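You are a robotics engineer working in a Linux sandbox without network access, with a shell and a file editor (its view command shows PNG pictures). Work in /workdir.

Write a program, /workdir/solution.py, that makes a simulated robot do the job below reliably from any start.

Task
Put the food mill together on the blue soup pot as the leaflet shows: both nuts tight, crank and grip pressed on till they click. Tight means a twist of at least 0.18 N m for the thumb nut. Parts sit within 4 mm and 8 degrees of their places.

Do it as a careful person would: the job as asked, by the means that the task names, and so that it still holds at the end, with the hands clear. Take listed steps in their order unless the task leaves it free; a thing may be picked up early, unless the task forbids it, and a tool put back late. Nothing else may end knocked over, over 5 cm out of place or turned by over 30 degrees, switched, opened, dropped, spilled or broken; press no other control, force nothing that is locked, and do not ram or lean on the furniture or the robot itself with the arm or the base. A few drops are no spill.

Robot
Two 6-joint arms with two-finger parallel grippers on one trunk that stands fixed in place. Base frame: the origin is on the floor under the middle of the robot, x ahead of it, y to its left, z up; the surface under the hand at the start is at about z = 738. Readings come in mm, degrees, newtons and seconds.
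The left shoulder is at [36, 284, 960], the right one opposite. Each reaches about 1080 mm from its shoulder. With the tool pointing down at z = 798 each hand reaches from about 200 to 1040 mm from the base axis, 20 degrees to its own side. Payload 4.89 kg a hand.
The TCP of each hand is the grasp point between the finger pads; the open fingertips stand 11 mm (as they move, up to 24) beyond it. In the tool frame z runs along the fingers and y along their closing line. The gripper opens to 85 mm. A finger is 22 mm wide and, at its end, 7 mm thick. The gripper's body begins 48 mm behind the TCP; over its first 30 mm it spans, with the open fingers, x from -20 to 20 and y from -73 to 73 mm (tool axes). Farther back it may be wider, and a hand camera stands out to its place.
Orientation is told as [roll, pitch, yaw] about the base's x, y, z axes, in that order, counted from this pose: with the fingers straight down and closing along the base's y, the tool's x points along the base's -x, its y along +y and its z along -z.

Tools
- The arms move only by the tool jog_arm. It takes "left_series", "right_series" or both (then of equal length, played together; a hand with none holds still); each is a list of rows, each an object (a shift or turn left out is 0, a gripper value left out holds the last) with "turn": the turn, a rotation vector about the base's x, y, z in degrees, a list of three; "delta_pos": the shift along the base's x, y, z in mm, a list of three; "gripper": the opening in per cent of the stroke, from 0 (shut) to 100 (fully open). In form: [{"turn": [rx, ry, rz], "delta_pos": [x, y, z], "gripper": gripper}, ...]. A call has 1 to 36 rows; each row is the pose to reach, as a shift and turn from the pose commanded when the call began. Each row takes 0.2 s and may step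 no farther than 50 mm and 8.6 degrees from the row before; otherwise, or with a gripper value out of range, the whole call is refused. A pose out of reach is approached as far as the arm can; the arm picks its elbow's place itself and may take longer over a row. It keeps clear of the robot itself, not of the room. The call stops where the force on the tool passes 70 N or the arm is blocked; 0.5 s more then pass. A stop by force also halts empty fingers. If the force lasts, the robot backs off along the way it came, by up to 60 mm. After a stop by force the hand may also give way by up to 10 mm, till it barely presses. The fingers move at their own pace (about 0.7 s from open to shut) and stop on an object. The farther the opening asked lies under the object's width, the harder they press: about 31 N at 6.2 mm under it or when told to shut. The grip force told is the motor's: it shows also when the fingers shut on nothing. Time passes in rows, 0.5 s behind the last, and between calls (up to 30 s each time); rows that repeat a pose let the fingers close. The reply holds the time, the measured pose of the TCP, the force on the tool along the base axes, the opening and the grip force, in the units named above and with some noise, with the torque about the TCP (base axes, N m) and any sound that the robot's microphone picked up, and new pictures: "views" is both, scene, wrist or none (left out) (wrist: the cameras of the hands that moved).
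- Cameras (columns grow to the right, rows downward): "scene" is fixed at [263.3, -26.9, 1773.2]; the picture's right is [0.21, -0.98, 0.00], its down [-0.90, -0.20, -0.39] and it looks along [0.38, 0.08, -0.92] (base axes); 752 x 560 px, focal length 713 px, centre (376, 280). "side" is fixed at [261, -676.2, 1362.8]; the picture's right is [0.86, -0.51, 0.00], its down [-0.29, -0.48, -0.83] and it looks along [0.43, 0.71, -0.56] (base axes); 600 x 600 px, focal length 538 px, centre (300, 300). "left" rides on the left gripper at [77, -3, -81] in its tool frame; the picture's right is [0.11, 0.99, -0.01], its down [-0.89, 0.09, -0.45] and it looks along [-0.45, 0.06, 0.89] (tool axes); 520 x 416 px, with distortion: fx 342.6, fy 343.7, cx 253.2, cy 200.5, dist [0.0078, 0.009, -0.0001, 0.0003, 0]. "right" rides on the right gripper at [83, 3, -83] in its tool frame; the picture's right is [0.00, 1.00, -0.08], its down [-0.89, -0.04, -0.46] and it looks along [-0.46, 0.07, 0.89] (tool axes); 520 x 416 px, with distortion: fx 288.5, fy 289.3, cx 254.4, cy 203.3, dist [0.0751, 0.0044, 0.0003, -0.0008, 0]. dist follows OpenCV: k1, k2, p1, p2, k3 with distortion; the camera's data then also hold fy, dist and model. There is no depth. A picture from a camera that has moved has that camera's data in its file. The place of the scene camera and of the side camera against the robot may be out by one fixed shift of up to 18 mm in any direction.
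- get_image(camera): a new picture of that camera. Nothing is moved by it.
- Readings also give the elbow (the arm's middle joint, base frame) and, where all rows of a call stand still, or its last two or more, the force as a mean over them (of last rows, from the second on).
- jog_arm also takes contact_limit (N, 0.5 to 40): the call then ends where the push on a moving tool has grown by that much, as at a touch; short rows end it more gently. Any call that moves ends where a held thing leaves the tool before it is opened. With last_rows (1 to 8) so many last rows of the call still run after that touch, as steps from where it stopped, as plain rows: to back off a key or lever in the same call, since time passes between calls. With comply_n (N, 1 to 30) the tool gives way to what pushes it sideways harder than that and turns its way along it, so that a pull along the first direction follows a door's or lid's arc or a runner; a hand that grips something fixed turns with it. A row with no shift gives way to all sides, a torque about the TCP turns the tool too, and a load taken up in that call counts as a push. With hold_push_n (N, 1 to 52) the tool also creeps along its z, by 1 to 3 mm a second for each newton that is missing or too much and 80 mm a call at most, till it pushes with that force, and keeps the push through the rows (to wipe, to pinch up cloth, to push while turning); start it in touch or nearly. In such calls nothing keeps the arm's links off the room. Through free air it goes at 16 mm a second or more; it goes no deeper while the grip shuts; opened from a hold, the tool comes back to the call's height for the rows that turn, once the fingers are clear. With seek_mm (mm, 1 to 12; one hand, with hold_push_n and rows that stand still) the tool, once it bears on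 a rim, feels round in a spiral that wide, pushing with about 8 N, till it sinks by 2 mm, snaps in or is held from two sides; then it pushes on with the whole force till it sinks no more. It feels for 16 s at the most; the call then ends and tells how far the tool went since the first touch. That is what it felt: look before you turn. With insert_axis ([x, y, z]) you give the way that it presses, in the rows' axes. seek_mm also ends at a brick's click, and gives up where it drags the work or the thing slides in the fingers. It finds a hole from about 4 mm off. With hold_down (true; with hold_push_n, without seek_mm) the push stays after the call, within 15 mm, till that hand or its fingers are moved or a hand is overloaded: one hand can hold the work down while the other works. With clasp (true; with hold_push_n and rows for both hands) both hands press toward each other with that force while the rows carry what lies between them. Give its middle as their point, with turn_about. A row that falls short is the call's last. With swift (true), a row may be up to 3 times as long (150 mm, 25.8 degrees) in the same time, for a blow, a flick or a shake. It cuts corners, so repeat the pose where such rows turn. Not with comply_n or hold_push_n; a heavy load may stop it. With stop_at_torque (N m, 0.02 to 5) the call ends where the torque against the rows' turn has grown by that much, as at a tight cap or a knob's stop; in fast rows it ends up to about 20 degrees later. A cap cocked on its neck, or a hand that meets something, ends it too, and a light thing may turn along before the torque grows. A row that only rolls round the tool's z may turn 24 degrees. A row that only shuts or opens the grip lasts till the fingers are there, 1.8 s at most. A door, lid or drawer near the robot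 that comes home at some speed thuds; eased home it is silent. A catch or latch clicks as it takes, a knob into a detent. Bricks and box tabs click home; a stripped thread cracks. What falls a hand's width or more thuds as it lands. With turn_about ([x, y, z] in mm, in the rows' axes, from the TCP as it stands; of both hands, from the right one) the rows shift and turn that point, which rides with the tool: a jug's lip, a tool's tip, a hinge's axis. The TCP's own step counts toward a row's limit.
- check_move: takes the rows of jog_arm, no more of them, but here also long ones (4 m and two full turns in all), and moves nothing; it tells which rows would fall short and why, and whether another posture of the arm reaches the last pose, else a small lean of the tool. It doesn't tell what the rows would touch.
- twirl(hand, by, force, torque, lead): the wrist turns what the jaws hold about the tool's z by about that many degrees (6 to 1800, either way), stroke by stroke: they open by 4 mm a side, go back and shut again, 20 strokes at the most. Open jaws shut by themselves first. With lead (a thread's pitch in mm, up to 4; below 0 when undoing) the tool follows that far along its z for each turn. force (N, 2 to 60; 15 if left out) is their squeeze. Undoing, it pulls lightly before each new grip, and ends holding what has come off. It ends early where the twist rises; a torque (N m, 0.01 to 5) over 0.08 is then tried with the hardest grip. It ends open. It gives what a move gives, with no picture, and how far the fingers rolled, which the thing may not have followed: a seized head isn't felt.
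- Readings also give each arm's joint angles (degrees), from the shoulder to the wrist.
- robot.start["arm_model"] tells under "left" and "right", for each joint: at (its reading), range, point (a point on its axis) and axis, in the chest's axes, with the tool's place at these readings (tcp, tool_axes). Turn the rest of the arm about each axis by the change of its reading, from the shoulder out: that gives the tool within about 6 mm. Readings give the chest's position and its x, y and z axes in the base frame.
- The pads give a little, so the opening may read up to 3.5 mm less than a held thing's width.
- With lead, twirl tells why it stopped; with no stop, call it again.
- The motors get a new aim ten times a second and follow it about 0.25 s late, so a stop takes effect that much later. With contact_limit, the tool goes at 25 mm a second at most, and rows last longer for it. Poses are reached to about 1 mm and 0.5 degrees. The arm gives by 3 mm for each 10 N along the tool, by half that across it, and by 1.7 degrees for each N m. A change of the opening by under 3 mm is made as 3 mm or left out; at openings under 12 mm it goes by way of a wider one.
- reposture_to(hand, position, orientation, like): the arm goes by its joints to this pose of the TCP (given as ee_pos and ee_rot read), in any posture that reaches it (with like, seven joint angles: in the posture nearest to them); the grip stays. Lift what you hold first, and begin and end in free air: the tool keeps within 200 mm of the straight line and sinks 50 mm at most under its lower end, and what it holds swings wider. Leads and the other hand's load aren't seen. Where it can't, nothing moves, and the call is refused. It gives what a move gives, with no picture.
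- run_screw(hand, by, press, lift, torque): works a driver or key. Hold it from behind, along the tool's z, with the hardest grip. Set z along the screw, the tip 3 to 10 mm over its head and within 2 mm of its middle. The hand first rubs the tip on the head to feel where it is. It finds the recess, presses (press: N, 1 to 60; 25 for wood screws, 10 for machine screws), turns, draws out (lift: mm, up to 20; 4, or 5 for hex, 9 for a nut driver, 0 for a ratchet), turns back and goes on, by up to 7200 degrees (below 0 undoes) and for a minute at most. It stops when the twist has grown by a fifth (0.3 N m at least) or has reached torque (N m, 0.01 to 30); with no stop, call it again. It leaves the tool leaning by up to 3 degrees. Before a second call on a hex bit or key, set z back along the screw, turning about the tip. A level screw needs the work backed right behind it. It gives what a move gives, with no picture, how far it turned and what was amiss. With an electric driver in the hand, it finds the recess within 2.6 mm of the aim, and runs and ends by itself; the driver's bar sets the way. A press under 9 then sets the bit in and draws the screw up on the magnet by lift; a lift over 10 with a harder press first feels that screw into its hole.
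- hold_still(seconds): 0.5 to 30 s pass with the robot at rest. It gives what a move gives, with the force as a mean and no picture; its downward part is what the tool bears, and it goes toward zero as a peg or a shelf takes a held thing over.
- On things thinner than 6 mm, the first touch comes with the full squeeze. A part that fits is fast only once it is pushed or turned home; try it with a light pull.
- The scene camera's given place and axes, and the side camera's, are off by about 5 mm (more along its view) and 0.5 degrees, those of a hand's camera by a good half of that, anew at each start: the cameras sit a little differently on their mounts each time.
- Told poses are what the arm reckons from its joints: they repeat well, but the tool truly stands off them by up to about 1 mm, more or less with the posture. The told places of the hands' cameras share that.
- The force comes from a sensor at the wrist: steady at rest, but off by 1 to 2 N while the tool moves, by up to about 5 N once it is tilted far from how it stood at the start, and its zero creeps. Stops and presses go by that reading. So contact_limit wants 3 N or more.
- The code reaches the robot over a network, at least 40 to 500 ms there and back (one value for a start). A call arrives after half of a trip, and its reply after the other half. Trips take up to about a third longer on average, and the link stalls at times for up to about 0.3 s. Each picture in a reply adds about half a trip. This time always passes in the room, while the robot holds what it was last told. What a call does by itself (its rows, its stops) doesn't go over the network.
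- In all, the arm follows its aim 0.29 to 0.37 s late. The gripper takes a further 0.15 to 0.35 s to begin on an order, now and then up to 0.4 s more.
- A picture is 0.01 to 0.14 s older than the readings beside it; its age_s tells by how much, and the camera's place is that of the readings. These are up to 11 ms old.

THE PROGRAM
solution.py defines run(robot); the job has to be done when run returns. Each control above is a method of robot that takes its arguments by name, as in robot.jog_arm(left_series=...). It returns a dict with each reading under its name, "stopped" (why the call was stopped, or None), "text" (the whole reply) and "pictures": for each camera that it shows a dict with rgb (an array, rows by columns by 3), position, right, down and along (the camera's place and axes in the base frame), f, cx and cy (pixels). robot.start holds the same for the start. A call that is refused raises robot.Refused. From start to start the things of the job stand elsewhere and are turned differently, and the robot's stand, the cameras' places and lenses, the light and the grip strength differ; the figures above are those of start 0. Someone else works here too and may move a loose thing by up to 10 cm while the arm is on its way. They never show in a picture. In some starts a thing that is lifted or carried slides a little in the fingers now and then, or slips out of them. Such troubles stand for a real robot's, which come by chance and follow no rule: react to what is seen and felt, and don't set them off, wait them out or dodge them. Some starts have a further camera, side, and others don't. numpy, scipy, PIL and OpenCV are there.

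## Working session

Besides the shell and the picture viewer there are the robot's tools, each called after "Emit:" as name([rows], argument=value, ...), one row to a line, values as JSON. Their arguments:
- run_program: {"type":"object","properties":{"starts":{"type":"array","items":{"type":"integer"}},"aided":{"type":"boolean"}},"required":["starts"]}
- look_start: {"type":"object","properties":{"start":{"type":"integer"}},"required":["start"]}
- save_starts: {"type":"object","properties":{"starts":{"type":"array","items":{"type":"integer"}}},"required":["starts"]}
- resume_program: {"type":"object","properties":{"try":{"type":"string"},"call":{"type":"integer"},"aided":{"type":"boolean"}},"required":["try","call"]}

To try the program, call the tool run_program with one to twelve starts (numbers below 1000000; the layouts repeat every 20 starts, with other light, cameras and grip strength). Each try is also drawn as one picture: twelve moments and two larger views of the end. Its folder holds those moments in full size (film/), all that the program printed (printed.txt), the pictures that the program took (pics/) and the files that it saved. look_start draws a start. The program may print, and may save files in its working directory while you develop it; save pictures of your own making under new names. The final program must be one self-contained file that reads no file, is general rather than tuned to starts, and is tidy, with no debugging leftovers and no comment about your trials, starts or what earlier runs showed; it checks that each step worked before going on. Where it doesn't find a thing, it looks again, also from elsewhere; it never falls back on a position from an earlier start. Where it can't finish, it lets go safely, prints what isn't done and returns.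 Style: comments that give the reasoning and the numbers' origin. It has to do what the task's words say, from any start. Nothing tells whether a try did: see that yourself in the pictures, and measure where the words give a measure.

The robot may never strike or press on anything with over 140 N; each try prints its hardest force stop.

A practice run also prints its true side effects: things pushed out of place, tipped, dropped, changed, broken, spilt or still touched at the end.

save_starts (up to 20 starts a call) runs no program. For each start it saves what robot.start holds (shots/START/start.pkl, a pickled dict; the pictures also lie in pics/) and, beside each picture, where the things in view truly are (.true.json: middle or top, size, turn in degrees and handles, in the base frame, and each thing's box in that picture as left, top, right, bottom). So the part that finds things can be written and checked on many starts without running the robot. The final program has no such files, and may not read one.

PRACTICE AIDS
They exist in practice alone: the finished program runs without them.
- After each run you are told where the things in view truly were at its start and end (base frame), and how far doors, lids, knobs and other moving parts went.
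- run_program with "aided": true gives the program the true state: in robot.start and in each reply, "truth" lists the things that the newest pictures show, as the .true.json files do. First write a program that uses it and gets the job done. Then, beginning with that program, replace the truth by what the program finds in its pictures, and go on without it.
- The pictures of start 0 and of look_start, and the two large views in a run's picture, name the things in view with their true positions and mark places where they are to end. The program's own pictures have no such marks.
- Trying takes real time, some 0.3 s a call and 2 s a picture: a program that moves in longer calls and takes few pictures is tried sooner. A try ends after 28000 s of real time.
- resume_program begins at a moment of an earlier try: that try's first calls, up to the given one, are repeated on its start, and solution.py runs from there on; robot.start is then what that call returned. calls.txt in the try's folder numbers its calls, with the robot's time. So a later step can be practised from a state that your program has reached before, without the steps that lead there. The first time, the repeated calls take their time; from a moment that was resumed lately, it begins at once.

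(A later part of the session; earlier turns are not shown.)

View /tmp/m.png

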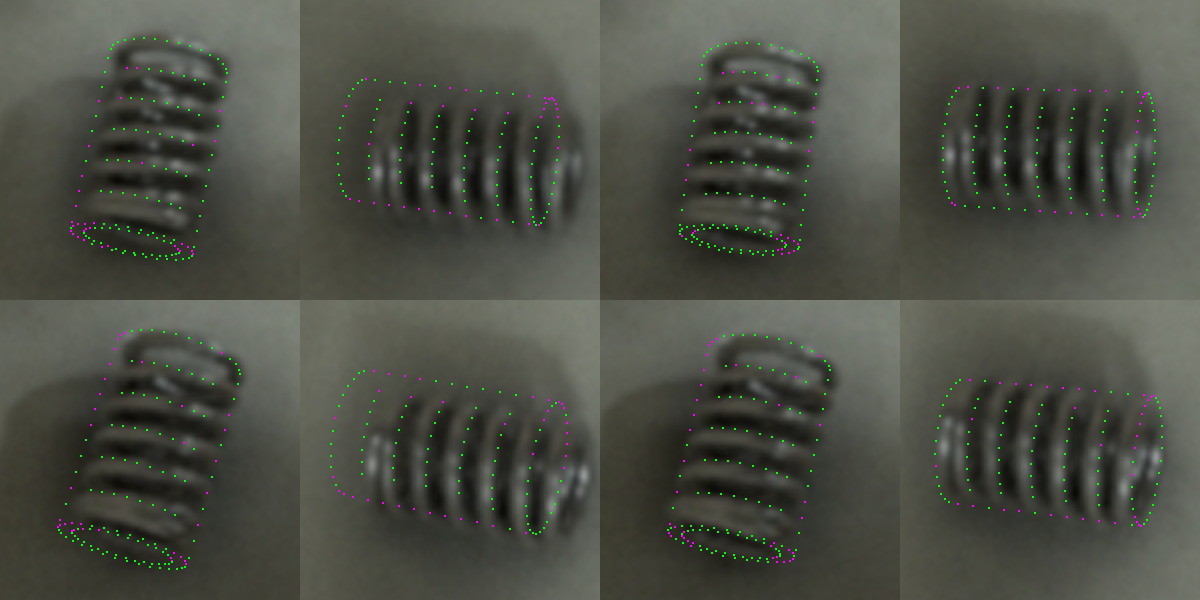

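```bash
cd /workdir && wc -l src/* && cat dev/ed.py
```

```text
   93 src/10_geom.py
  157 src/20_shapes.py
  133 src/30_view.py
  330 src/40_parts.py
  227 src/50_arm.py
  123 src/60_room.py
  125 src/70_plan.py
  347 src/80_bench.py
  446 src/90_job.py
 1981 total
def sub(f,a,b):
    f='/workdir/'+f; s=open(f).read(); assert s.count(a)>=1,(f,a); open(f,'w').write(s.replace(a,b,1))
def span(f,a,b,new):
    f='/workdir/'+f; s=open(f).read(); i=s.index(a); j=s.index(b,i+1) if b else len(s); open(f,'w').write(s[:i]+new+s[j:])
```

```bash
cd /workdir && cat src/80_bench.py
```

```text
# --------------------------------------------------------------------------
# The bench: keeping track of where everything is, and moving among it
# --------------------------------------------------------------------------

TABLE_GUESS = 738.0  # as the task tells it, good to a centimetre; the pot gives the true height


class Bench:
    def __init__(self, robot):
        self.arms = [Arm(robot, 'left'), Arm(robot, 'right')]
        self.room = Room(TABLE_GUESS, None, None)
        self.built, self.loose = [], []  # the mill from the pot up, and the parts still lying about
        self.overviews = []
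        self.front = None  # up to where the worktop surely reaches toward the robot

    @property
    def parts(self):
        return self.built + self.loose

    @property
    def ring(self):
        """The pot, or the hopper once it is on: the mill's place is read from its wide rim."""
        return self.built[:2][-1]

    def others(self, part):
        return [p for p in self.parts if p is not part]

    # ---- moving about

    def use(self, arm):
        """Park the other arm, so that this one has the bench to itself."""
        for other in self.arms:
            if other is not arm and gap(other.T, other.park)[0] > 5:
                self.travel(other, other.park)
        return arm

    def nearer_arm(self, point):
        return self.use(min(self.arms, key=lambda arm: norm(point - arm.base)))

    def above(self, arm, T):
        """The pose, raised till hand and load are over the tallest part, wherever that may have been put."""
        ceiling = max([p.top for p in self.parts] + [self.room.table + 100]) + 15
        lowest = apply(T, corners(hand_boxes(arm.width)))[..., 2].min()
        if arm.held:
            lowest = min(lowest, arm.load_at(T).bottom)
        return shifted(T, Z * max(ceiling - lowest, 0))

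    def free_room(self, arm, T, points):
        least = self.room.clearance(arm, T, arm.width, points)
        if arm.held:
            load = arm.load_at(T).cloud[::10]
            least = min(least, self.room.from_walls(load), self.room.leaflet.query(load)[0].min())
        return least

    def travel(self, arm, T, width=None):
        """Up, across, and down by feel. Where the straight way is tight, the hand turns nearer the robot."""
        A, B = self.above(arm, arm.aim), self.above(arm, T)
        points, routes = self.room.obstacles(self.parts), []
        middle = between(A, B, 0.5)[:3, 3] * [1, 0.7, 1]
        for spot in (None, middle + [-70, 0, 20], middle + [-140, 0, 60]):
            stops = [A, B] if spot is None else [A, pose(spot, A[:3, :3]), pose(spot, B[:3, :3]), B]
            rows = [arm.drawn_in(self.above(arm, R)) for leg in zip(stops, stops[1:]) for R in arm.line(*leg)]
            room = [self.free_room(arm, R, points) for R in [A] + rows]
            routes.append((min(room), rows))
            if min(room) >= min(15, room[0] - 1, room[-1] - 1):
                break
        arm.go(A, *max(routes, key=lambda route: route[0])[1], width=width, step=45)
        if gap(B, T)[0] > 1 and arm.feel(T, 7, 5):
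            raise Setback(f'the {arm.side} hand met something on its way down')

    # ---- looking

    def look_from(self, arm, choices, points, blockers, count=1):
        """Views of the points from the best of the choices, (cost, pose) each; a second is 35 degrees off the first."""
        obstacles, target, rated = self.room.obstacles(self.parts), points.mean(0), []
        for cost, T in choices:
            cost += arm.strain(T) + gap(arm.T, T)[1] / 40
            if cost < np.inf:
                view = arm.preview(T)
                shown = view.sees(points)
                for part in blockers:
                    shown &= ~part.hides(view.eye, points)
                rated.append((cost + 40 * (1 - shown.mean()), T, view.eye - target))
        views = []
        for _ in range(count):
            def total(choice):
                return choice[0] + sum(max(35 - angle_between(choice[2], v.eye - target), 0) for v in views)
            T = next((T for _, T, _ in sorted(rated, key=total) if self.free_room(arm, T, obstacles) > 15), None)
            if T is None:
                raise Setback('there is no room to look')
            self.travel(arm, T)
            views.append(arm.look())
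        return views

    def look_at(self, arm, points, distance, blockers, count=1, low=False):
        """Look with an empty hand; only where things have just been seen may it go `low` among them."""
        target, choices = points.mean(0), []
        outward = bearing(target - arm.base)
        for more, yaw, pitch, roll in itertools.product((0, 50, 120), (0, -45, 45, -90, 90), (10, -10, -30),
                                                        (-20, 0, 20)):
            T = arm.viewpoint(target, distance + more, outward + yaw, pitch, roll)
            if T[2, 3] < self.room.table + 360:
                choices.append((more / 8 - pitch / 8, T if low else self.above(arm, T)))
        return self.look_from(arm, choices, points, blockers, count)

    def look_past_load(self, arm, T, part):
        """Two views of a part of the mill with the hand turned as it will be at T.

        What error is left in the camera's seat is then the same for the part and for the load.
        """
        choices = [(norm(np.array([x, y])) / 12, self.above(arm, shifted(T, [x, y, 0])))
                   for x, y in itertools.product(range(-120, 121, 30), repeat=2)]
        return self.look_from(arm, choices, part.sample(), self.others(part), 2)

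    # ---- keeping track of the mill

    def refit(self, ring, views, shift, span):
        """The pot's or hopper's pose in the views, with its backing. It is off by `shift` and `span` at most."""
        others, axis = self.others(ring), ring.T[:3, 3]
        found = fit(ring, views, (shift, shift, 0), 0, others, (10, 7, 5, 3), about=axis)
        riders = [p.posed(found.T @ inv(ring.T) @ p.T) for p in self.built if p.kind == 'bar' and ring is self.ring]
        found.T = found.T @ upright(0, best_turn([found] + riders, views, span))
        found = fit(found, views, (shift / 2, shift / 2, 0), (0, 0, 0.4), others, (3, 2, 2), about=found.T[:3, 3])
        return found.T, *backing(found, views, others)

    def move_mill(self, T):
        """Note the ring's new pose; all that is built goes along."""
        change = T @ inv(self.ring.T)
        for part in self.built:
            moved = change @ part.T
            part.T = upright([*moved[:2, 3], part.T[2, 3]], heading(moved))

    def track_mill(self, views, shift=3.0, span=25):
        """Follow the mill through small shifts and turns; False if the views show that it is gone."""
        T, share, shown = self.refit(self.ring, views, shift, span)
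        if shown > 0.25 and share > LIKELY:
            self.move_mill(T)
        return shown < 0.2 or share > LIKELY

    def spot_mill(self, views):
        """Search the views for a mill that has been moved."""
        ring, before = self.ring, self.ring.T
        found = search(ring.kind, [ring.scale], views, ring.T[2, 3] - 5, self.loose)[1]
        if found:
            self.move_mill(upright(found.T[:3, 3], heading(before)))
            self.track_mill(views, span=90)
            share, shown = backing(ring, views, self.others(ring))
            if share > CERTAIN and shown > 0.3:
                return True
        self.move_mill(before)
        return False

    def find_mill(self, views):
        """Make sure where the mill is, with more looks if these views do not show it where it was."""
        if not (self.track_mill(views) or self.spot_mill(views)
                or any(self.spot_mill(more) for more in self.roam(self.ring.T[:3, 3]))):
            raise Setback('the pot is nowhere to be seen')

    def look_at_mill(self, count=1):
        views = self.look_at(self.nearer_arm(self.ring.centre), self.ring.sample(), 260, [], count)
        self.find_mill(views)
        return views

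    # ---- keeping track of loose parts

    def roam(self, near=None):
        """Views of a place, then around it, then of all the bench; with no place, first of what was seen least."""
        places = [np.array([self.ring.T[0, 3] + x, y, self.room.table])
                  for x in (-220, -60, 100, 240) for y in range(-480, 481, 192)]
        if near is None:
            places.sort(key=lambda p: sum(v.sees(p) for v in self.overviews) - p[0] / 1000)
        else:
            around = [near + 70 * rot(Z * yaw)[0] for yaw in (60, 180, 300)]
            places = [near] + around + sorted(places, key=lambda p: norm(p - near))
        for place in itertools.filterfalse(self.room.behind, places):
            with suppress(Setback):
                yield self.look_at(self.nearer_arm(place), place[None], 320, self.built)

    def on_mill(self, point):
        return level_gap(point, self.ring.T[:3, 3]) < 105 and point[2] > self.room.table + 45

    def spot(self, kind, views, others, rests=None, level=None):
        """Search the views for a loose part on the worktop, or at a level in the mill."""
        def plausible(part):
            if level:
                return self.on_mill(part.centre)
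            return not (self.room.behind(part.centre) or level_gap(part.centre, self.ring.T[:3, 3]) < 75
                        or any(overlap(part, other) for other in others if other not in self.built))
        if not level:
            faces = np.concatenate([part.at(part.mesh.faces) for part in self.built])
            views = [view.without(faces) if view.sees(self.ring.cloud).any() else view for view in views]
        return search(kind, [self.ring.scale], views, level or self.room.table, others, RESTS[kind][:rests], plausible)

    def sightings(self, kind, others, looks):
        """Whatever may be the part in each of the looks. After two, the mill is looked into: it may have fallen in."""
        for count, views in enumerate(looks):
            found = (self.spot(kind, views, others, rests) for rests in sorted({1, len(RESTS[kind])}))
            yield from (part for mark, part in found if mark > LIKELY)
            if count == 1 and (len(self.built) > 1 or kind == 'hopper'):
                views, top = self.look_at_mill(2), self.ring.top
                found = [self.spot(kind, views, others, level=top - depth) for depth in (70, 45, 20)]
                yield from (part for mark, part in sorted(found, key=lambda f: -f[0]) if mark > SURE)

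    def follow(self, part, views, shift=3.0, turn=2.0, rise=0.0):
        """Refit a loose part in new views; False if they show that it is no longer there."""
        others = self.others(part)
        found = fit(part, views, (shift, shift, rise), (0, 0, turn), others, (7, 5, 3, 2, 2))
        share, shown = backing(found, views, others)
        if shown > 0.5 and share > LIKELY:
            part.T = found.T
        return shown < 0.5 or share > LIKELY

    def check_around(self, part, views):
        """Make sure that a part's neighbours are still where they were."""
        self.find_mill(views)
        for other in self.loose:
            near = norm(other.centre - part.centre) < other.radius + 220
            if near and other is not part and not self.follow(other, views):
                mark, found = self.spot(other.kind, views, self.others(other))
                if mark > SURE:
                    other.T = found.T

    def inspect(self, part):
        """Measure a loose part from close by. Gives the views, or None if it is not seen there."""
        arm, others = self.nearer_arm(part.centre), self.others(part)
        try:
            views = self.look_at(arm, part.sample(), 135 + part.radius, others, 2, low=True)
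        except Setback:
            return None
        level = part.bottom - 5 if self.on_mill(part.centre) else self.room.table

        def plausible(p):
            return p.bottom > self.room.table - 5 and not any(overlap(p, o) for o in self.loose if o is not part)
        mark, found = best_match(measure(p, views, others) for p in (part, settle(part, views, level)))
        if mark < PLAIN or abs(found.tilt - norm(RESTS[part.kind][0])) > 15:
            anyhow = search(part.kind, [part.scale], views, level, others, attitudes(part.kind), plausible, part.centre)
            mark, found = best_match([(mark, found), anyhow])
        if mark < CERTAIN or min(verdict(found, [view], others) for view in views) < 0.3:
            return None
        if part.kind == 'disc' and self.on_mill(found.centre) and not pierced(found, views):
            return None
        if part.kind == 'nut' and abs(found.T[2, 2]) > 0.8:
            found = right_way_up(found, views, others)
        part.T = shifted(found.T, Z * max(self.room.table - found.bottom, 0))
        return views

    def locate(self, part):
        """Find a loose part where it was or wherever it has got to; gives the boards' points around it."""
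        place, others = part.centre, self.others(part)
        wide = self.look_at(self.nearer_arm(place), part.sample(), 300, others)
        self.check_around(part, wide)
        views = self.follow(part, wide) and self.inspect(part)
        sightings = self.sightings(part.kind, others, itertools.chain([wide], self.roam(place)))
        while not views:
            found = next(sightings, None)
            if not found:
                raise Setback(f'the {part.kind} is nowhere to be seen')
            part.T = found.T
            views = self.inspect(part)
        for other in self.loose:
            if other is not part and norm(other.centre - part.centre) < other.radius + part.radius + 50:
                self.follow(other, views + wide)
        return board_points(views + wide, part.centre, self.room.table, self.parts)

    # ---- the first look round

    def sweep(self, arm, stations):
        """Views from 340 over the worktop, above everything on it; a station is (x, y outward, roll outward)."""
        views = []
        for x, y, roll in stations:
            axes = rot(X * roll * arm.sign) @ rot(Y * 12) @ DOWN
            arm.go(pose([x, y * arm.sign, self.room.table + 340] - axes @ arm.mount[:3, 3], axes), width=STROKE)
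            views.append(arm.look())
        return views

    def find_pot(self, views):
        """Each camera searches by itself: till they are calibrated, the two disagree by up to 10 mm."""
        for x in (600, 780, 420, None):
            mark, pot = best_match(search('pot', (0.94, 0.98, 1.02), [v for v in views if v.arm is arm],
                                          self.room.table - 5) for arm in self.arms)
            if mark > SURE:
                return pot.posed(upright(pot.T[:3, 3], heading(pot.T)))
            if x is None:
                raise Setback('the pot is nowhere to be seen')
            views = [view for arm in self.arms for view in self.sweep(self.use(arm), [(x, 200, 0), (x, 30, 0)])]

    def calibrate(self, arm, pot):
        """Find how the camera sits on its hand, and the kit's scale, from seven views round the pot."""
        for _ in range(3):
            self.use(arm)
            rim, views = pot.at([0, 0, 70]), []
            for distance, yaw, pitch, roll in ((230, 0, 20, 0), (330, 0, -25, 0), (230, -85, 0, 20),
                                               (230, -85, -15, -10), (210, 0, -10, 0), (230, 85, -15, 10),
                                               (230, 85, 10, -20)):
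                self.travel(arm, arm.viewpoint(rim, distance, bearing(rim - arm.base) + yaw, pitch, roll))
                views.append(arm.look())
            pot = fit(pot, views, 10, (0.1, 0.1, 10), reaches=(16, 12, 9, 6, 4, 3, 2, 2), calibrate=arm)
            if min(pot.support(view)[0] for view in views) > SURE:
                return pot, views
            arm.mount_error = np.eye(4)  # the views disagree: the pot was moved meanwhile
            pot = self.find_pot(views[-2:])
        raise Setback('the views of the pot do not agree')

    def survey(self, kinds):
        """Find the pot, the worktop, the wall, the leaflet and all the parts."""
        left, right = self.arms
        for arm in self.arms:
            self.travel(arm, arm.park, STROKE)
            arm.mount_error = np.eye(4)
        self.built, self.loose, self.overviews = [], [], []
        for arm in (right, left):
            views = self.sweep(self.use(arm), [(490, 280, 14), (700, 270, 14), (700, 90, 0), (490, 90, 0)])
            arm.white = worktop_grey(views)
            self.overviews += views
        first, views = self.calibrate(left, self.find_pot(self.overviews))
        wall = (find_wall(self.overviews[4:], first.T[2, 3])
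                or find_wall(self.sweep(left, [(550, 300, 35)]), first.T[2, 3]))
        pot, more = self.calibrate(self.use(right), first)
        # The cameras' figures for scale and height err independently, so their mean is better.
        pot.scale, pot.T[2, 3] = (pot.scale + first.scale) / 2, (pot.T[2, 3] + first.T[2, 3]) / 2
        table = pot.T[2, 3]
        self.room = Room(table, wall, find_leaflet(self.overviews + views + more, table, pot.T[0, 3] + 60))
        self.built = [pot.posed(upright(pot.T[:3, 3], heading(pot.T)))]

        # The best matches are believed first, for one part can pass for another: the disc for the paddle.
        missing, matches = list(kinds), {}
        while missing:
            matches = {kind: matches.get(kind) or self.spot(kind, self.overviews, self.parts, 1)
                       for kind in dict.fromkeys(missing)}
            mark, part = best_match(matches.values())
            if mark < SURE:
                break
            self.loose.append(part)
            missing.remove(part.kind)
            matches = {kind: (mark, rival) for kind, (mark, rival) in matches.items()
                       if not (rival and (overlap(rival, part) or overlap(part, rival)))}
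        for kind in missing:
            for part in self.sightings(kind, self.parts, itertools.chain([self.overviews], self.roam())):
                self.loose.append(part)
                if self.inspect(part):
                    break
                self.loose.remove(part)
            else:
                raise Setback(f'the {kind} is nowhere to be seen')
        self.front = max(min(part.centre[0] for part in self.parts) - 130, 400)
```

```bash
cd /workdir && cat src/90_job.py
```

```text
# --------------------------------------------------------------------------
# The job
# --------------------------------------------------------------------------

ORDER = ('hopper', 'disc', 'paddle', 'spring', 'bar', 'nut', 'nut', 'crank', 'grip')  # the leaflet's steps
ANY_YAW = range(0, 360, 15)

# A part goes onto its host at `mouth` (host's frame), and its foot ends `depth` below that.
# It stays `proud` of that till it is screwed or pressed. The yaws count from the ring, as
# the leaflet's view from above has them: ears over the pot's handles, crank along the bar.
Seat = namedtuple('Seat', 'host mouth depth proud yaws')
SEATS = {'hopper': Seat('pot', (0, 0, 76), 31, 0, (0, 180)),
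         'disc': Seat('hopper', (0, 0, 10.5), 7.5, 0, ANY_YAW),
         'paddle': Seat('disc', (0, 0, 20.6), 17.7, 0, (0, 180)),
         'spring': Seat('paddle', (0, 0, 86.2), 60, 0, ANY_YAW),
         'bar': Seat('hopper', (0, 0, 92), 32, 0, (0, 180)),
         'nut': Seat('hopper', (STUD_X, 0, 78.4), 8.4, 6.3, ANY_YAW),
         'crank': Seat('paddle', (0, 0, 86.2), 12.2, 1.1, (0,)),
         'grip': Seat('crank', (CRANK_PIN_X, 0, 25.5), 17.3, 2.7, ANY_YAW)}

FIT_MM, FIT_DEGREES = 4.0, 8.0  # how near its place the task wants each part
TIGHT, TWIST_AIM = 0.18, 0.25  # N m: what the task asks, and that with a margin for the sensor's noise
PITCH = 1.0  # of the studs' M6 thread
HARDEST_PRESS = 55.0  # N: push fits take up to 45
ATTEMPTS = 6  # at each step


class Job(Bench):
    def __init__(self, robot):
        super().__init__(robot)
        self.done = 0  # steps of ORDER
        self.taken_from = None  # how the part in hand lay

    def host(self, kind):
        return next(part for part in self.built if part.kind == SEATS[kind].host)

    def seats(self, kind):
        """The poses in which a part of this kind would be home."""
        seat, host = SEATS[kind], self.host(kind)
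        mouths = [host.at(seat.mouth)]
        if kind == 'nut':
            mouths.append(host.at(np.multiply(seat.mouth, [-1, 1, 1])))
            mouths = [m for m in mouths if not any(p.kind == 'nut' and norm(p.centre - m) < 30 for p in self.built)]
        yaw = heading((host if kind == 'hopper' else self.ring).T)
        return [upright(m - Z * seat.depth * host.scale, yaw + turn) for m in mouths for turn in seat.yaws]

    def plan_for_seat(self, part, boards):
        """The best way to bring a part home. The hopper's handle should not come to hang over a loose part."""
        def cost(T):
            handle = part.posed(T).at([0, -125, 0])
            return sum(15 * ramp(level_gap(p.centre, handle), 110, 50) for p in self.loose if p is not part)
        goals = [(cost(T) if part.kind == 'hopper' else 0, T) for T in self.seats(part.kind)]
        # A nut is to turn about the tool's axis, so it has to be held square.
        ways = [g for g in grasps(part) if part.kind != 'nut' or g.T[2, 2] < -0.999]
        return best_plan(self.room, self.arms, part, ways, lambda _: goals, self.parts, boards)

    # ---- taking and leaving

    def close_on(self, arm, part, grasp):
        """Shut the fingers on a part, after a last look to see that it has not been moved."""
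        self.travel(self.use(arm), part.T @ grasp.T @ pose(-APPROACH * Z), opening(grasp))
        before, views = part.centre, [arm.look()]
        # Its height is left a little free: seen at a slant, an error there would feign a shift.
        there = self.track_mill(views, 1, 3) if part in self.built else self.follow(part, views, 1.5, 0.2, 0.7)
        T = part.T @ grasp.T
        arm.tried.append(T)
        if not there or norm(part.centre - before) > 4:
            raise Setback(f'the {part.kind} has been moved')
        if arm.feel(T, 5):
            if gap(arm.T, T)[0] > (2 if part.kind == 'bar' else 4.5):  # the pads would still get half their hold
                arm.barred.append(T)
                raise Setback(f'the fingers met something on their way to the {part.kind}')
            arm.jog([shifted(arm.aim, Z)])
        arm.fingers(0)
        if abs(arm.width - grasp.width) > (2 if grasp.width < 5 else 4):
            raise Setback(f'the fingers shut to {arm.width:.0f} mm, which is not the {part.kind}')

    def take(self, arm, part, grasp):
        self.close_on(arm, part, grasp)
        # The pads centre and square the part; along them it stays where it was seen.
        missed = (inv(part.T @ grasp.T) @ arm.T)[:3, 3] * [1, 0, 1]
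        self.loose.remove(part)
        self.taken_from, part.T = part.T, inv(grasp.T @ pose(missed))
        arm.held, arm.taken_at, arm.seen_at = part, arm.T, None
        for T in self.way_out(arm):
            if arm.feel(T, 12, 5):  # three times the weight of the hopper
                raise Setback(f'the {part.kind} is caught on something')
        arm.look()

    def way_out(self, arm):
        """The first moves with a load: up, or if it lay under the mill's ears or handles, out from under them."""
        load, mill = arm.load_at(arm.T), np.concatenate([part.cloud for part in self.built])
        outward = unit((load.centre - self.ring.T[:3, 3]) * [1, 1, 0])
        overhang = cKDTree(mill[mill[:, 2] > load.top, :2])
        way = next(d for d in itertools.count(0, 10) if overhang.query((load.cloud + d * outward)[:, :2])[0].min() > 6)
        if way and not self.on_mill(load.centre):
            return [shifted(arm.aim, (BOARD + 3) * Z + d * outward) for d in (0, way + 20)]
        return [shifted(arm.aim, 25 * Z)]

    def let_go(self, arm):
        """Open a little, for there may be no room for more, and draw the fingers off."""
        if arm.held:
            part, arm.held = arm.held, None
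            part.T = arm.T @ part.T
            self.loose.append(part)
        arm.fingers(max(arm.width + SPARE_TO_LEAVE, 16))
        arm.feel(arm.aim @ pose(-20 * Z), 10, 5)
        arm.go(self.above(arm, arm.aim), step=15)
        arm.fingers(STROKE)

    def note_fall(self, arm):
        """Guess where a part has fallen to. The hand goes on for some 60 mm before a loss is felt."""
        part, arm.held = arm.held, None
        back = (arm.taken_at - arm.T)[:3, 3] * [1, 1, 0]
        part.T = arm.T @ part.T
        seat = min(self.seats(part.kind), key=lambda T: sum(gap(T, part.T)))
        if level_gap(seat[:3, 3], part.T[:3, 3]) < 10:
            part.T = seat
        else:
            part.T = shifted(part.T, unit(back) * min(norm(back), 60) + Z * (self.room.table - part.bottom))
        self.loose.append(part)

    def put_down(self, arm, T):
        """Bring the load to a pose at which it stands on something, and leave it there."""
        self.travel(arm, shifted(T @ inv(arm.held.T), 20 * Z))
        arm.feel(shifted(T @ inv(arm.held.T), -2 * Z), 3.5, 1.5)
        self.let_go(arm)

    def free_spots(self, part):
        """Bare places on the worktop in front of the pot, those that both arms reach well first."""
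        taken = np.concatenate([self.room.obstacles(self.others(part)),
                                board_points(self.overviews, (550, 0), self.room.table, self.built[:1], 270)])
        spots = np.mgrid[self.front:720:20, -160:161:20].reshape(2, -1).T
        room = cKDTree(taken[:, :2]).query(spots)[0] - part.radius
        order = np.argsort(norm(spots - [520, 0]) - 5 * np.minimum(room, 80))
        spots = np.insert(spots[order][room[order] > 20], 2, self.room.table, axis=1)
        return [s for s in spots if all(arm.strain(pose(s + 30 * Z, DOWN)) < np.inf for arm in self.arms)]

    def relay(self, part, boards):
        """No one grasp brings the part to its seat: set it down in the open, for either hand to take anew.

        It is turned as near to upright as the hand can lean; a flat part tips the rest of the way.
        """
        def goals(grasp):
            flip = DOWN if part.kind in EITHER_WAY_UP and grasp.T[2, 2] > 0 else np.eye(3)
            lean = swing(flip @ grasp.T[:3, 2], -Z)
            for most in (60, 45, 30, 0):
                short = resting(part, rotvec(rot(unit(lean) * max(norm(lean) - most, 0)) @ flip), 0)
                fall = max(1.5 - apply(short.T @ grasp.T, corners(hand_boxes(grasp.width)))[..., 2].min(), 0)
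                T = shifted(short.T, [*-short.centre[:2], fall])
                yield from ((1.5 * short.tilt + 3 * fall, upright(spot, yaw) @ T) for yaw in range(0, 360, 30))

        for ways, spot in itertools.product((grasps, makeshift_grasps), self.free_spots(part)[:40:20]):
            plan = best_plan(self.room, self.arms, part, ways(part), goals, self.parts, boards)
            if plan:
                self.take(plan.arm, part, plan.grasp)
                return self.put_down(plan.arm, list(goals(plan.grasp))[plan.goal][1])
        raise Setback(f'no hand can get at the {part.kind}')

    def draw_nearer(self):
        """Slide the pot toward the robot if no arm could turn a nut on the far stud, with 8 mm to spare."""
        pot = self.built[0]
        over_studs = pot.at([(x, 0, 125) for x in (-STUD_X, STUD_X)]) + 30 * Z

        def reached(point):
            return any(arm.strain(pose(point, DOWN)) < np.inf for arm in self.arms)
        way = next((d for d in range(0, 200, 4) if all(reached(p - d * X) for p in over_studs)), 0)
        if not way:
            return
        self.look_at_mill()
        ring, shift = self.ring, -(way + 8) * X
        plan = best_plan(self.room, self.arms, ring, grasps(ring), lambda _: [(0, shifted(ring.T, shift))],
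                         self.loose + [ring])
        if not plan:
            raise Setback('the pot is out of reach')
        self.close_on(plan.arm, ring, plan.grasp)
        start = plan.arm.T
        plan.arm.feel(shifted(plan.arm.aim, shift), 20, 2)
        self.move_mill(shifted(ring.T, (plan.arm.T - start)[:3, 3]))
        self.let_go(plan.arm)

    # ---- putting a part on the mill

    def sight_mill(self, kind, views, shift, span):
        """Refit the mill, and the part's own host, which has some play in it."""
        if not self.track_mill(views, shift, span):
            return False
        host = self.host(kind)
        if host is not self.ring:
            self.follow(host, views, min(shift, 1.5), span / 3)
        return True

    def insert(self, arm, goal):
        """Aim the held part by sight and lower it by touch, till it rests where it should."""
        part, seat = arm.held, SEATS[arm.held.kind]
        way_in = Z * (seat.depth - seat.proud) * part.scale

        def home():
            return shifted(self.seats(part.kind)[goal] @ inv(part.T), Z * seat.proud * part.scale)

        def arrived():  # a part that misses its seat stays 7.5 or more too high; only a nut less
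            return (arm.T @ part.T - home() @ part.T)[2, 3] < 4.5

        for attempt in range(4):
            if arm.posture(home())[0] > STRETCH + 3:
                raise Setback(f'the seat of the {part.kind} has got out of reach')
            views = self.look_past_load(arm, home(), self.host(part.kind))
            if not self.sight_mill(part.kind, views, 4, 15):
                if not self.spot_mill(views):
                    raise Setback('the pot has been moved')
                continue
            self.travel(arm, shifted(home(), way_in + 10 * Z))
            arm.rest()
            hanging = arm.force[2]
            if not self.sight_mill(part.kind, [arm.look()], 0.5, 0):
                continue
            if part.kind == 'bar':  # it meets the shaft first, and draws that upright before the studs come
                lean = (self.host('spring').T - self.ring.T)[:3, 3] * [1, 1, 0]
                arm.go(shifted(home(), lean + way_in + 4 * Z), step=3)
                if not arm.feel(shifted(home(), lean + way_in - 5 * Z), 4, 1.5):
                    arm.feel(shifted(home(), way_in - 10 * Z), 4, 1.5)
            else:
                arm.go(shifted(home(), way_in + 4 * Z), step=3)
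            arm.feel(shifted(home(), -3 * Z), 5 if part.kind == 'hopper' else 4, 1.5)
            if not arrived() or (part.kind == 'nut' and attempt % 2):
                arm.jog([arm.aim] * 4, loaded=True, hold_push_n=6, seek_mm=3, insert_axis=[0, 0, -1])
            if arrived() and (part.kind != 'nut' or self.start_thread(arm, hanging)):
                return
            arm.feel(shifted(arm.aim, way_in + 10 * Z), 20, 4)
        raise Setback(f'the {part.kind} does not go onto its seat')

    def start_thread(self, arm, hanging):
        """Give the held nut part of a turn under light pressure; a light pull tells whether it has caught.

        The mill's side comes up at about 2.5 N, so half of that over the `hanging` force has to tell.
        """
        axis = (arm.T @ arm.held.T)[:3, 3]
        arm.jog([turned(arm.aim, -Z * a, axis) for a in np.arange(8, 145, 8)], loaded=True, hold_push_n=4)
        for _ in range(8):
            arm.jog([shifted(arm.aim, Z)] * 3, loaded=True)
            if hanging - arm.force[2] > 1.2:
                arm.jog([shifted(arm.aim, -0.7 * Z)], loaded=True)
                return True
        return False

    def clicked(self):
        return any('snap' in sound for arm in self.arms for sound in arm.heard)

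    def confirm(self, arm, part, felt=False):
        """See whether the part sits on the mill; it then counts as built, as it does if that was `felt`."""
        others = self.others(part)
        views = self.look_at(arm, part.sample(), 170 + part.radius / 2, others, 2)
        if not self.track_mill(views):
            before = self.ring.T
            self.find_mill(views)
            part.T = self.ring.T @ inv(before) @ part.T
            views = self.look_at(self.nearer_arm(part.centre), part.sample(), 170 + part.radius / 2, others, 2)
        home = min(self.seats(part.kind), key=lambda T: sum(gap(T, part.T)))
        there = part.posed(shifted(home, Z * SEATS[part.kind].proud * part.scale))
        if part.kind == 'hopper':
            there.T = there.T @ upright(0, best_turn([there], views, 30))
        found = fit(there, views, (2, 2, 1), (1, 1, 5), others, (7, 5, 3, 2, 2), about=there.T[:3, 3])
        seen = (backing(found, views, others)[0] > SURE and gap(found.T, there.T)[0] < FIT_MM and found.tilt < 5
                and (part.kind != 'disc' or pierced(found, views)))
        if seen or felt:  # the stack tells heights better than pictures do
            part.T = upright([*found.T[:2, 3], home[2, 3]], heading(found.T)) if seen else home
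            self.loose.remove(part)
            self.built.append(part)
        return seen or felt

    def place(self, kind):
        part = next(p for p in self.loose[::-1] if p.kind == kind)
        if kind != 'nut' and self.on_mill(part.centre) and self.confirm(self.nearer_arm(part.centre), part):
            return  # it has fallen into its seat
        if kind in ('hopper', 'nut'):
            self.draw_nearer()
        for _ in range(4):
            boards = self.locate(part)
            plan = self.plan_for_seat(part, boards)
            if plan:
                break
            self.relay(part, boards)
        else:
            raise Setback(f'the {kind} cannot be brought upright')
        self.take(plan.arm, part, plan.grasp)
        for arm in self.arms:
            arm.heard.clear()
        self.insert(plan.arm, plan.goal)
        self.let_go(plan.arm)
        if not self.confirm(plan.arm, part, kind == 'nut' or self.clicked()):
            raise Setback(f'the {kind} does not sit in its place')

    # ---- making it fast

    def best_hand(self, part, poses, width):
        """The best arm and pose for working on a part of the mill."""
        points = self.room.obstacles(self.others(part))
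        options = [(pose_cost(self.room, arm, T, width, points), arm, T) for arm in self.arms for T in poses]
        cost, arm, T = min(options, key=lambda option: option[0])
        if cost == np.inf:
            raise Setback(f'no hand can get at the {part.kind}')
        return arm, T

    def reach_for(self, part, poses, width):
        """Bring the best hand above a part of the mill, and see that the mill is still there."""
        arm, T = self.best_hand(part, poses, width)
        hold = inv(part.T) @ T
        self.travel(self.use(arm), shifted(T, APPROACH * Z), STROKE / 2)
        if not self.track_mill([arm.look()], 0.5, 0):
            raise Setback('the pot has been moved')
        arm.fingers(width)
        return arm, part.T @ hold

    def tighten(self, nut):
        """Twirl a started nut down and tighten it.

        The pads close across the bar: so they keep the hopper from turning along on the pot.
        """
        height, depth, _, width, *_ = hold_on(nut)
        axis, yaw = nut.T[:3, 3] + Z * (height + fingertip(width) - depth), heading(self.ring.T)
        arm, T = self.reach_for(nut, [pose(axis, rot(Z * (yaw + turn)) @ DOWN) for turn in (10, 190)],
                                width + SPARE_TO_TAKE)
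        for turns in range(12):
            arm.go(shifted(T, Z * max(SEATS['nut'].proud * nut.scale - (turns + 0.4) * PITCH, 0)), step=8)
            if arm.twirl(by=360, lead=PITCH, torque=0.08):
                break
        else:
            raise Setback('the nut does not run down')
        arm.go(T)
        arm.rest()
        zero, twist = arm.torque[2], 0.0
        arm.fingers(0)
        for _ in range(20):
            arm.jog([turned(arm.aim, -Z * a, T[:3, 3]) for a in (1.5, 3)], loaded=True)
            twist = max(twist, arm.torque[2] - zero)
            if twist > TWIST_AIM:
                break
        self.let_go(arm)
        if twist < TIGHT:
            raise Setback('the nut is not tight')
        print(f'The nut took a twist of {twist:.2f} N m.')

    def press_home(self, part):
        """Press on top of the part with shut fingers till it clicks. The arm gives 3 mm to 10 N."""
        if self.clicked():
            return
        top = part.at([0, 0, 19.6 if part.kind == 'crank' else 40.2]) + Z * fingertip(0)
        arm, T = self.reach_for(part, [pose(top, rot(Z * yaw) @ DOWN) for yaw in ANY_YAW], 0)
        arm.go(shifted(T, 8 * Z))
        arm.rest()
        zero = arm.force[2]
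        arm.feel(shifted(T, -4 * Z), 4, 1.5)
        for _ in range(20):
            if self.clicked() or arm.force[2] - zero > HARDEST_PRESS:
                break
            arm.jog([shifted(arm.aim, -2 * Z)] * 3, loaded=True)
        arm.go(shifted(T, 20 * Z), step=6)
        if not self.clicked():
            raise Setback(f'the {part.kind} did not click')

    def square_up(self, bar):
        """Tightening turns the mill on the pot. Take it by the bar and set it true again."""
        pot, hopper = self.built[:2]
        for moves_left in range(3, -1, -1):
            arm, views = self.nearer_arm(pot.centre), []
            for side in (1, -1):
                handle = pot.at([(side * x, y, 58) for x in (82, 95) for y in (-22, 22)])
                views += self.look_at(arm, handle, 230, self.others(pot))
            self.find_mill(views)
            pot.T, share, _ = self.refit(pot, views, 3, 45)
            if share < LIKELY:
                raise Setback('the pot\'s handles cannot be made out')
            home = min(self.seats('hopper'), key=lambda T: gap(T, hopper.T)[1])
            distance, angle = gap(home, hopper.T)
            print(f'The mill is {distance:.1f} mm and {angle:.1f} degrees off its place on the pot.')
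            if max(distance / FIT_MM, angle / FIT_DEGREES) < (0.35 if moves_left > 1 else 0.8):
                return
            if not moves_left:
                raise Setback('the mill does not stay true on the pot')
            height, depth, _, width, *_ = hold_on(bar)
            holds = [pose([x, 0, height + fingertip(width) - depth - 4], rot(Z * yaw) @ DOWN)
                     for x in (-STUD_X / 2, STUD_X / 2) for yaw in (0, 180)]
            change = home @ inv(hopper.T)
            arm, T = self.best_hand(bar, [bar.T @ hold for hold in holds], width + SPARE_TO_TAKE)
            self.close_on(arm, bar, Grasp(inv(bar.T) @ T, width))
            start = arm.T
            arm.feel(change @ arm.aim, 12, 1)
            stays = pot.T
            self.move_mill(arm.T @ inv(start) @ hopper.T)
            pot.T = stays
            self.let_go(arm)

    # ---- the whole

    def clear_hands(self):
        """Put back what is still held, and leave both hands open."""
        for arm in self.arms:
            if arm.held and arm.width > EMPTY:
                with suppress(Setback):
                    self.put_down(arm, self.taken_from)
            if arm.held and arm.width <= EMPTY:
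                self.note_fall(arm)
            if arm.width < STROKE - 5:
                self.let_go(arm)

    def persist(self, step, subject):
        """Do a step. After a setback, see anew where the mill is and begin the step again."""
        for attempt in range(1, ATTEMPTS + 1):
            try:
                if attempt > 1 and self.built:
                    self.look_at_mill()
                step(subject)
                return
            except Setback as setback:
                if attempt == ATTEMPTS:
                    raise
                print(f'Trying again: {setback}.')
            finally:
                self.clear_hands()

    def run(self):
        self.persist(self.survey, ORDER)
        self.assemble()

    def assemble(self):
        for kind in ORDER[self.done:]:
            self.persist(self.place, kind)
            if SEATS[kind].proud:
                self.persist(self.tighten if kind == 'nut' else self.press_home, self.built[-1])
            self.done += 1
            print(f'The {kind} is on.')
        self.persist(self.square_up, next(part for part in self.built if part.kind == 'bar'))


def run(robot):
    job = Job(robot)
    try:
        job.run()
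    except (Setback, robot.Refused) as trouble:
        undone = ORDER[job.done:] + ('setting the mill true on the pot',)
        print(f'Giving up: {trouble}. Not done: {", ".join(undone)}.')
    for arm in job.arms:
        with suppress(Setback, robot.Refused):
            job.travel(arm, arm.park)
```

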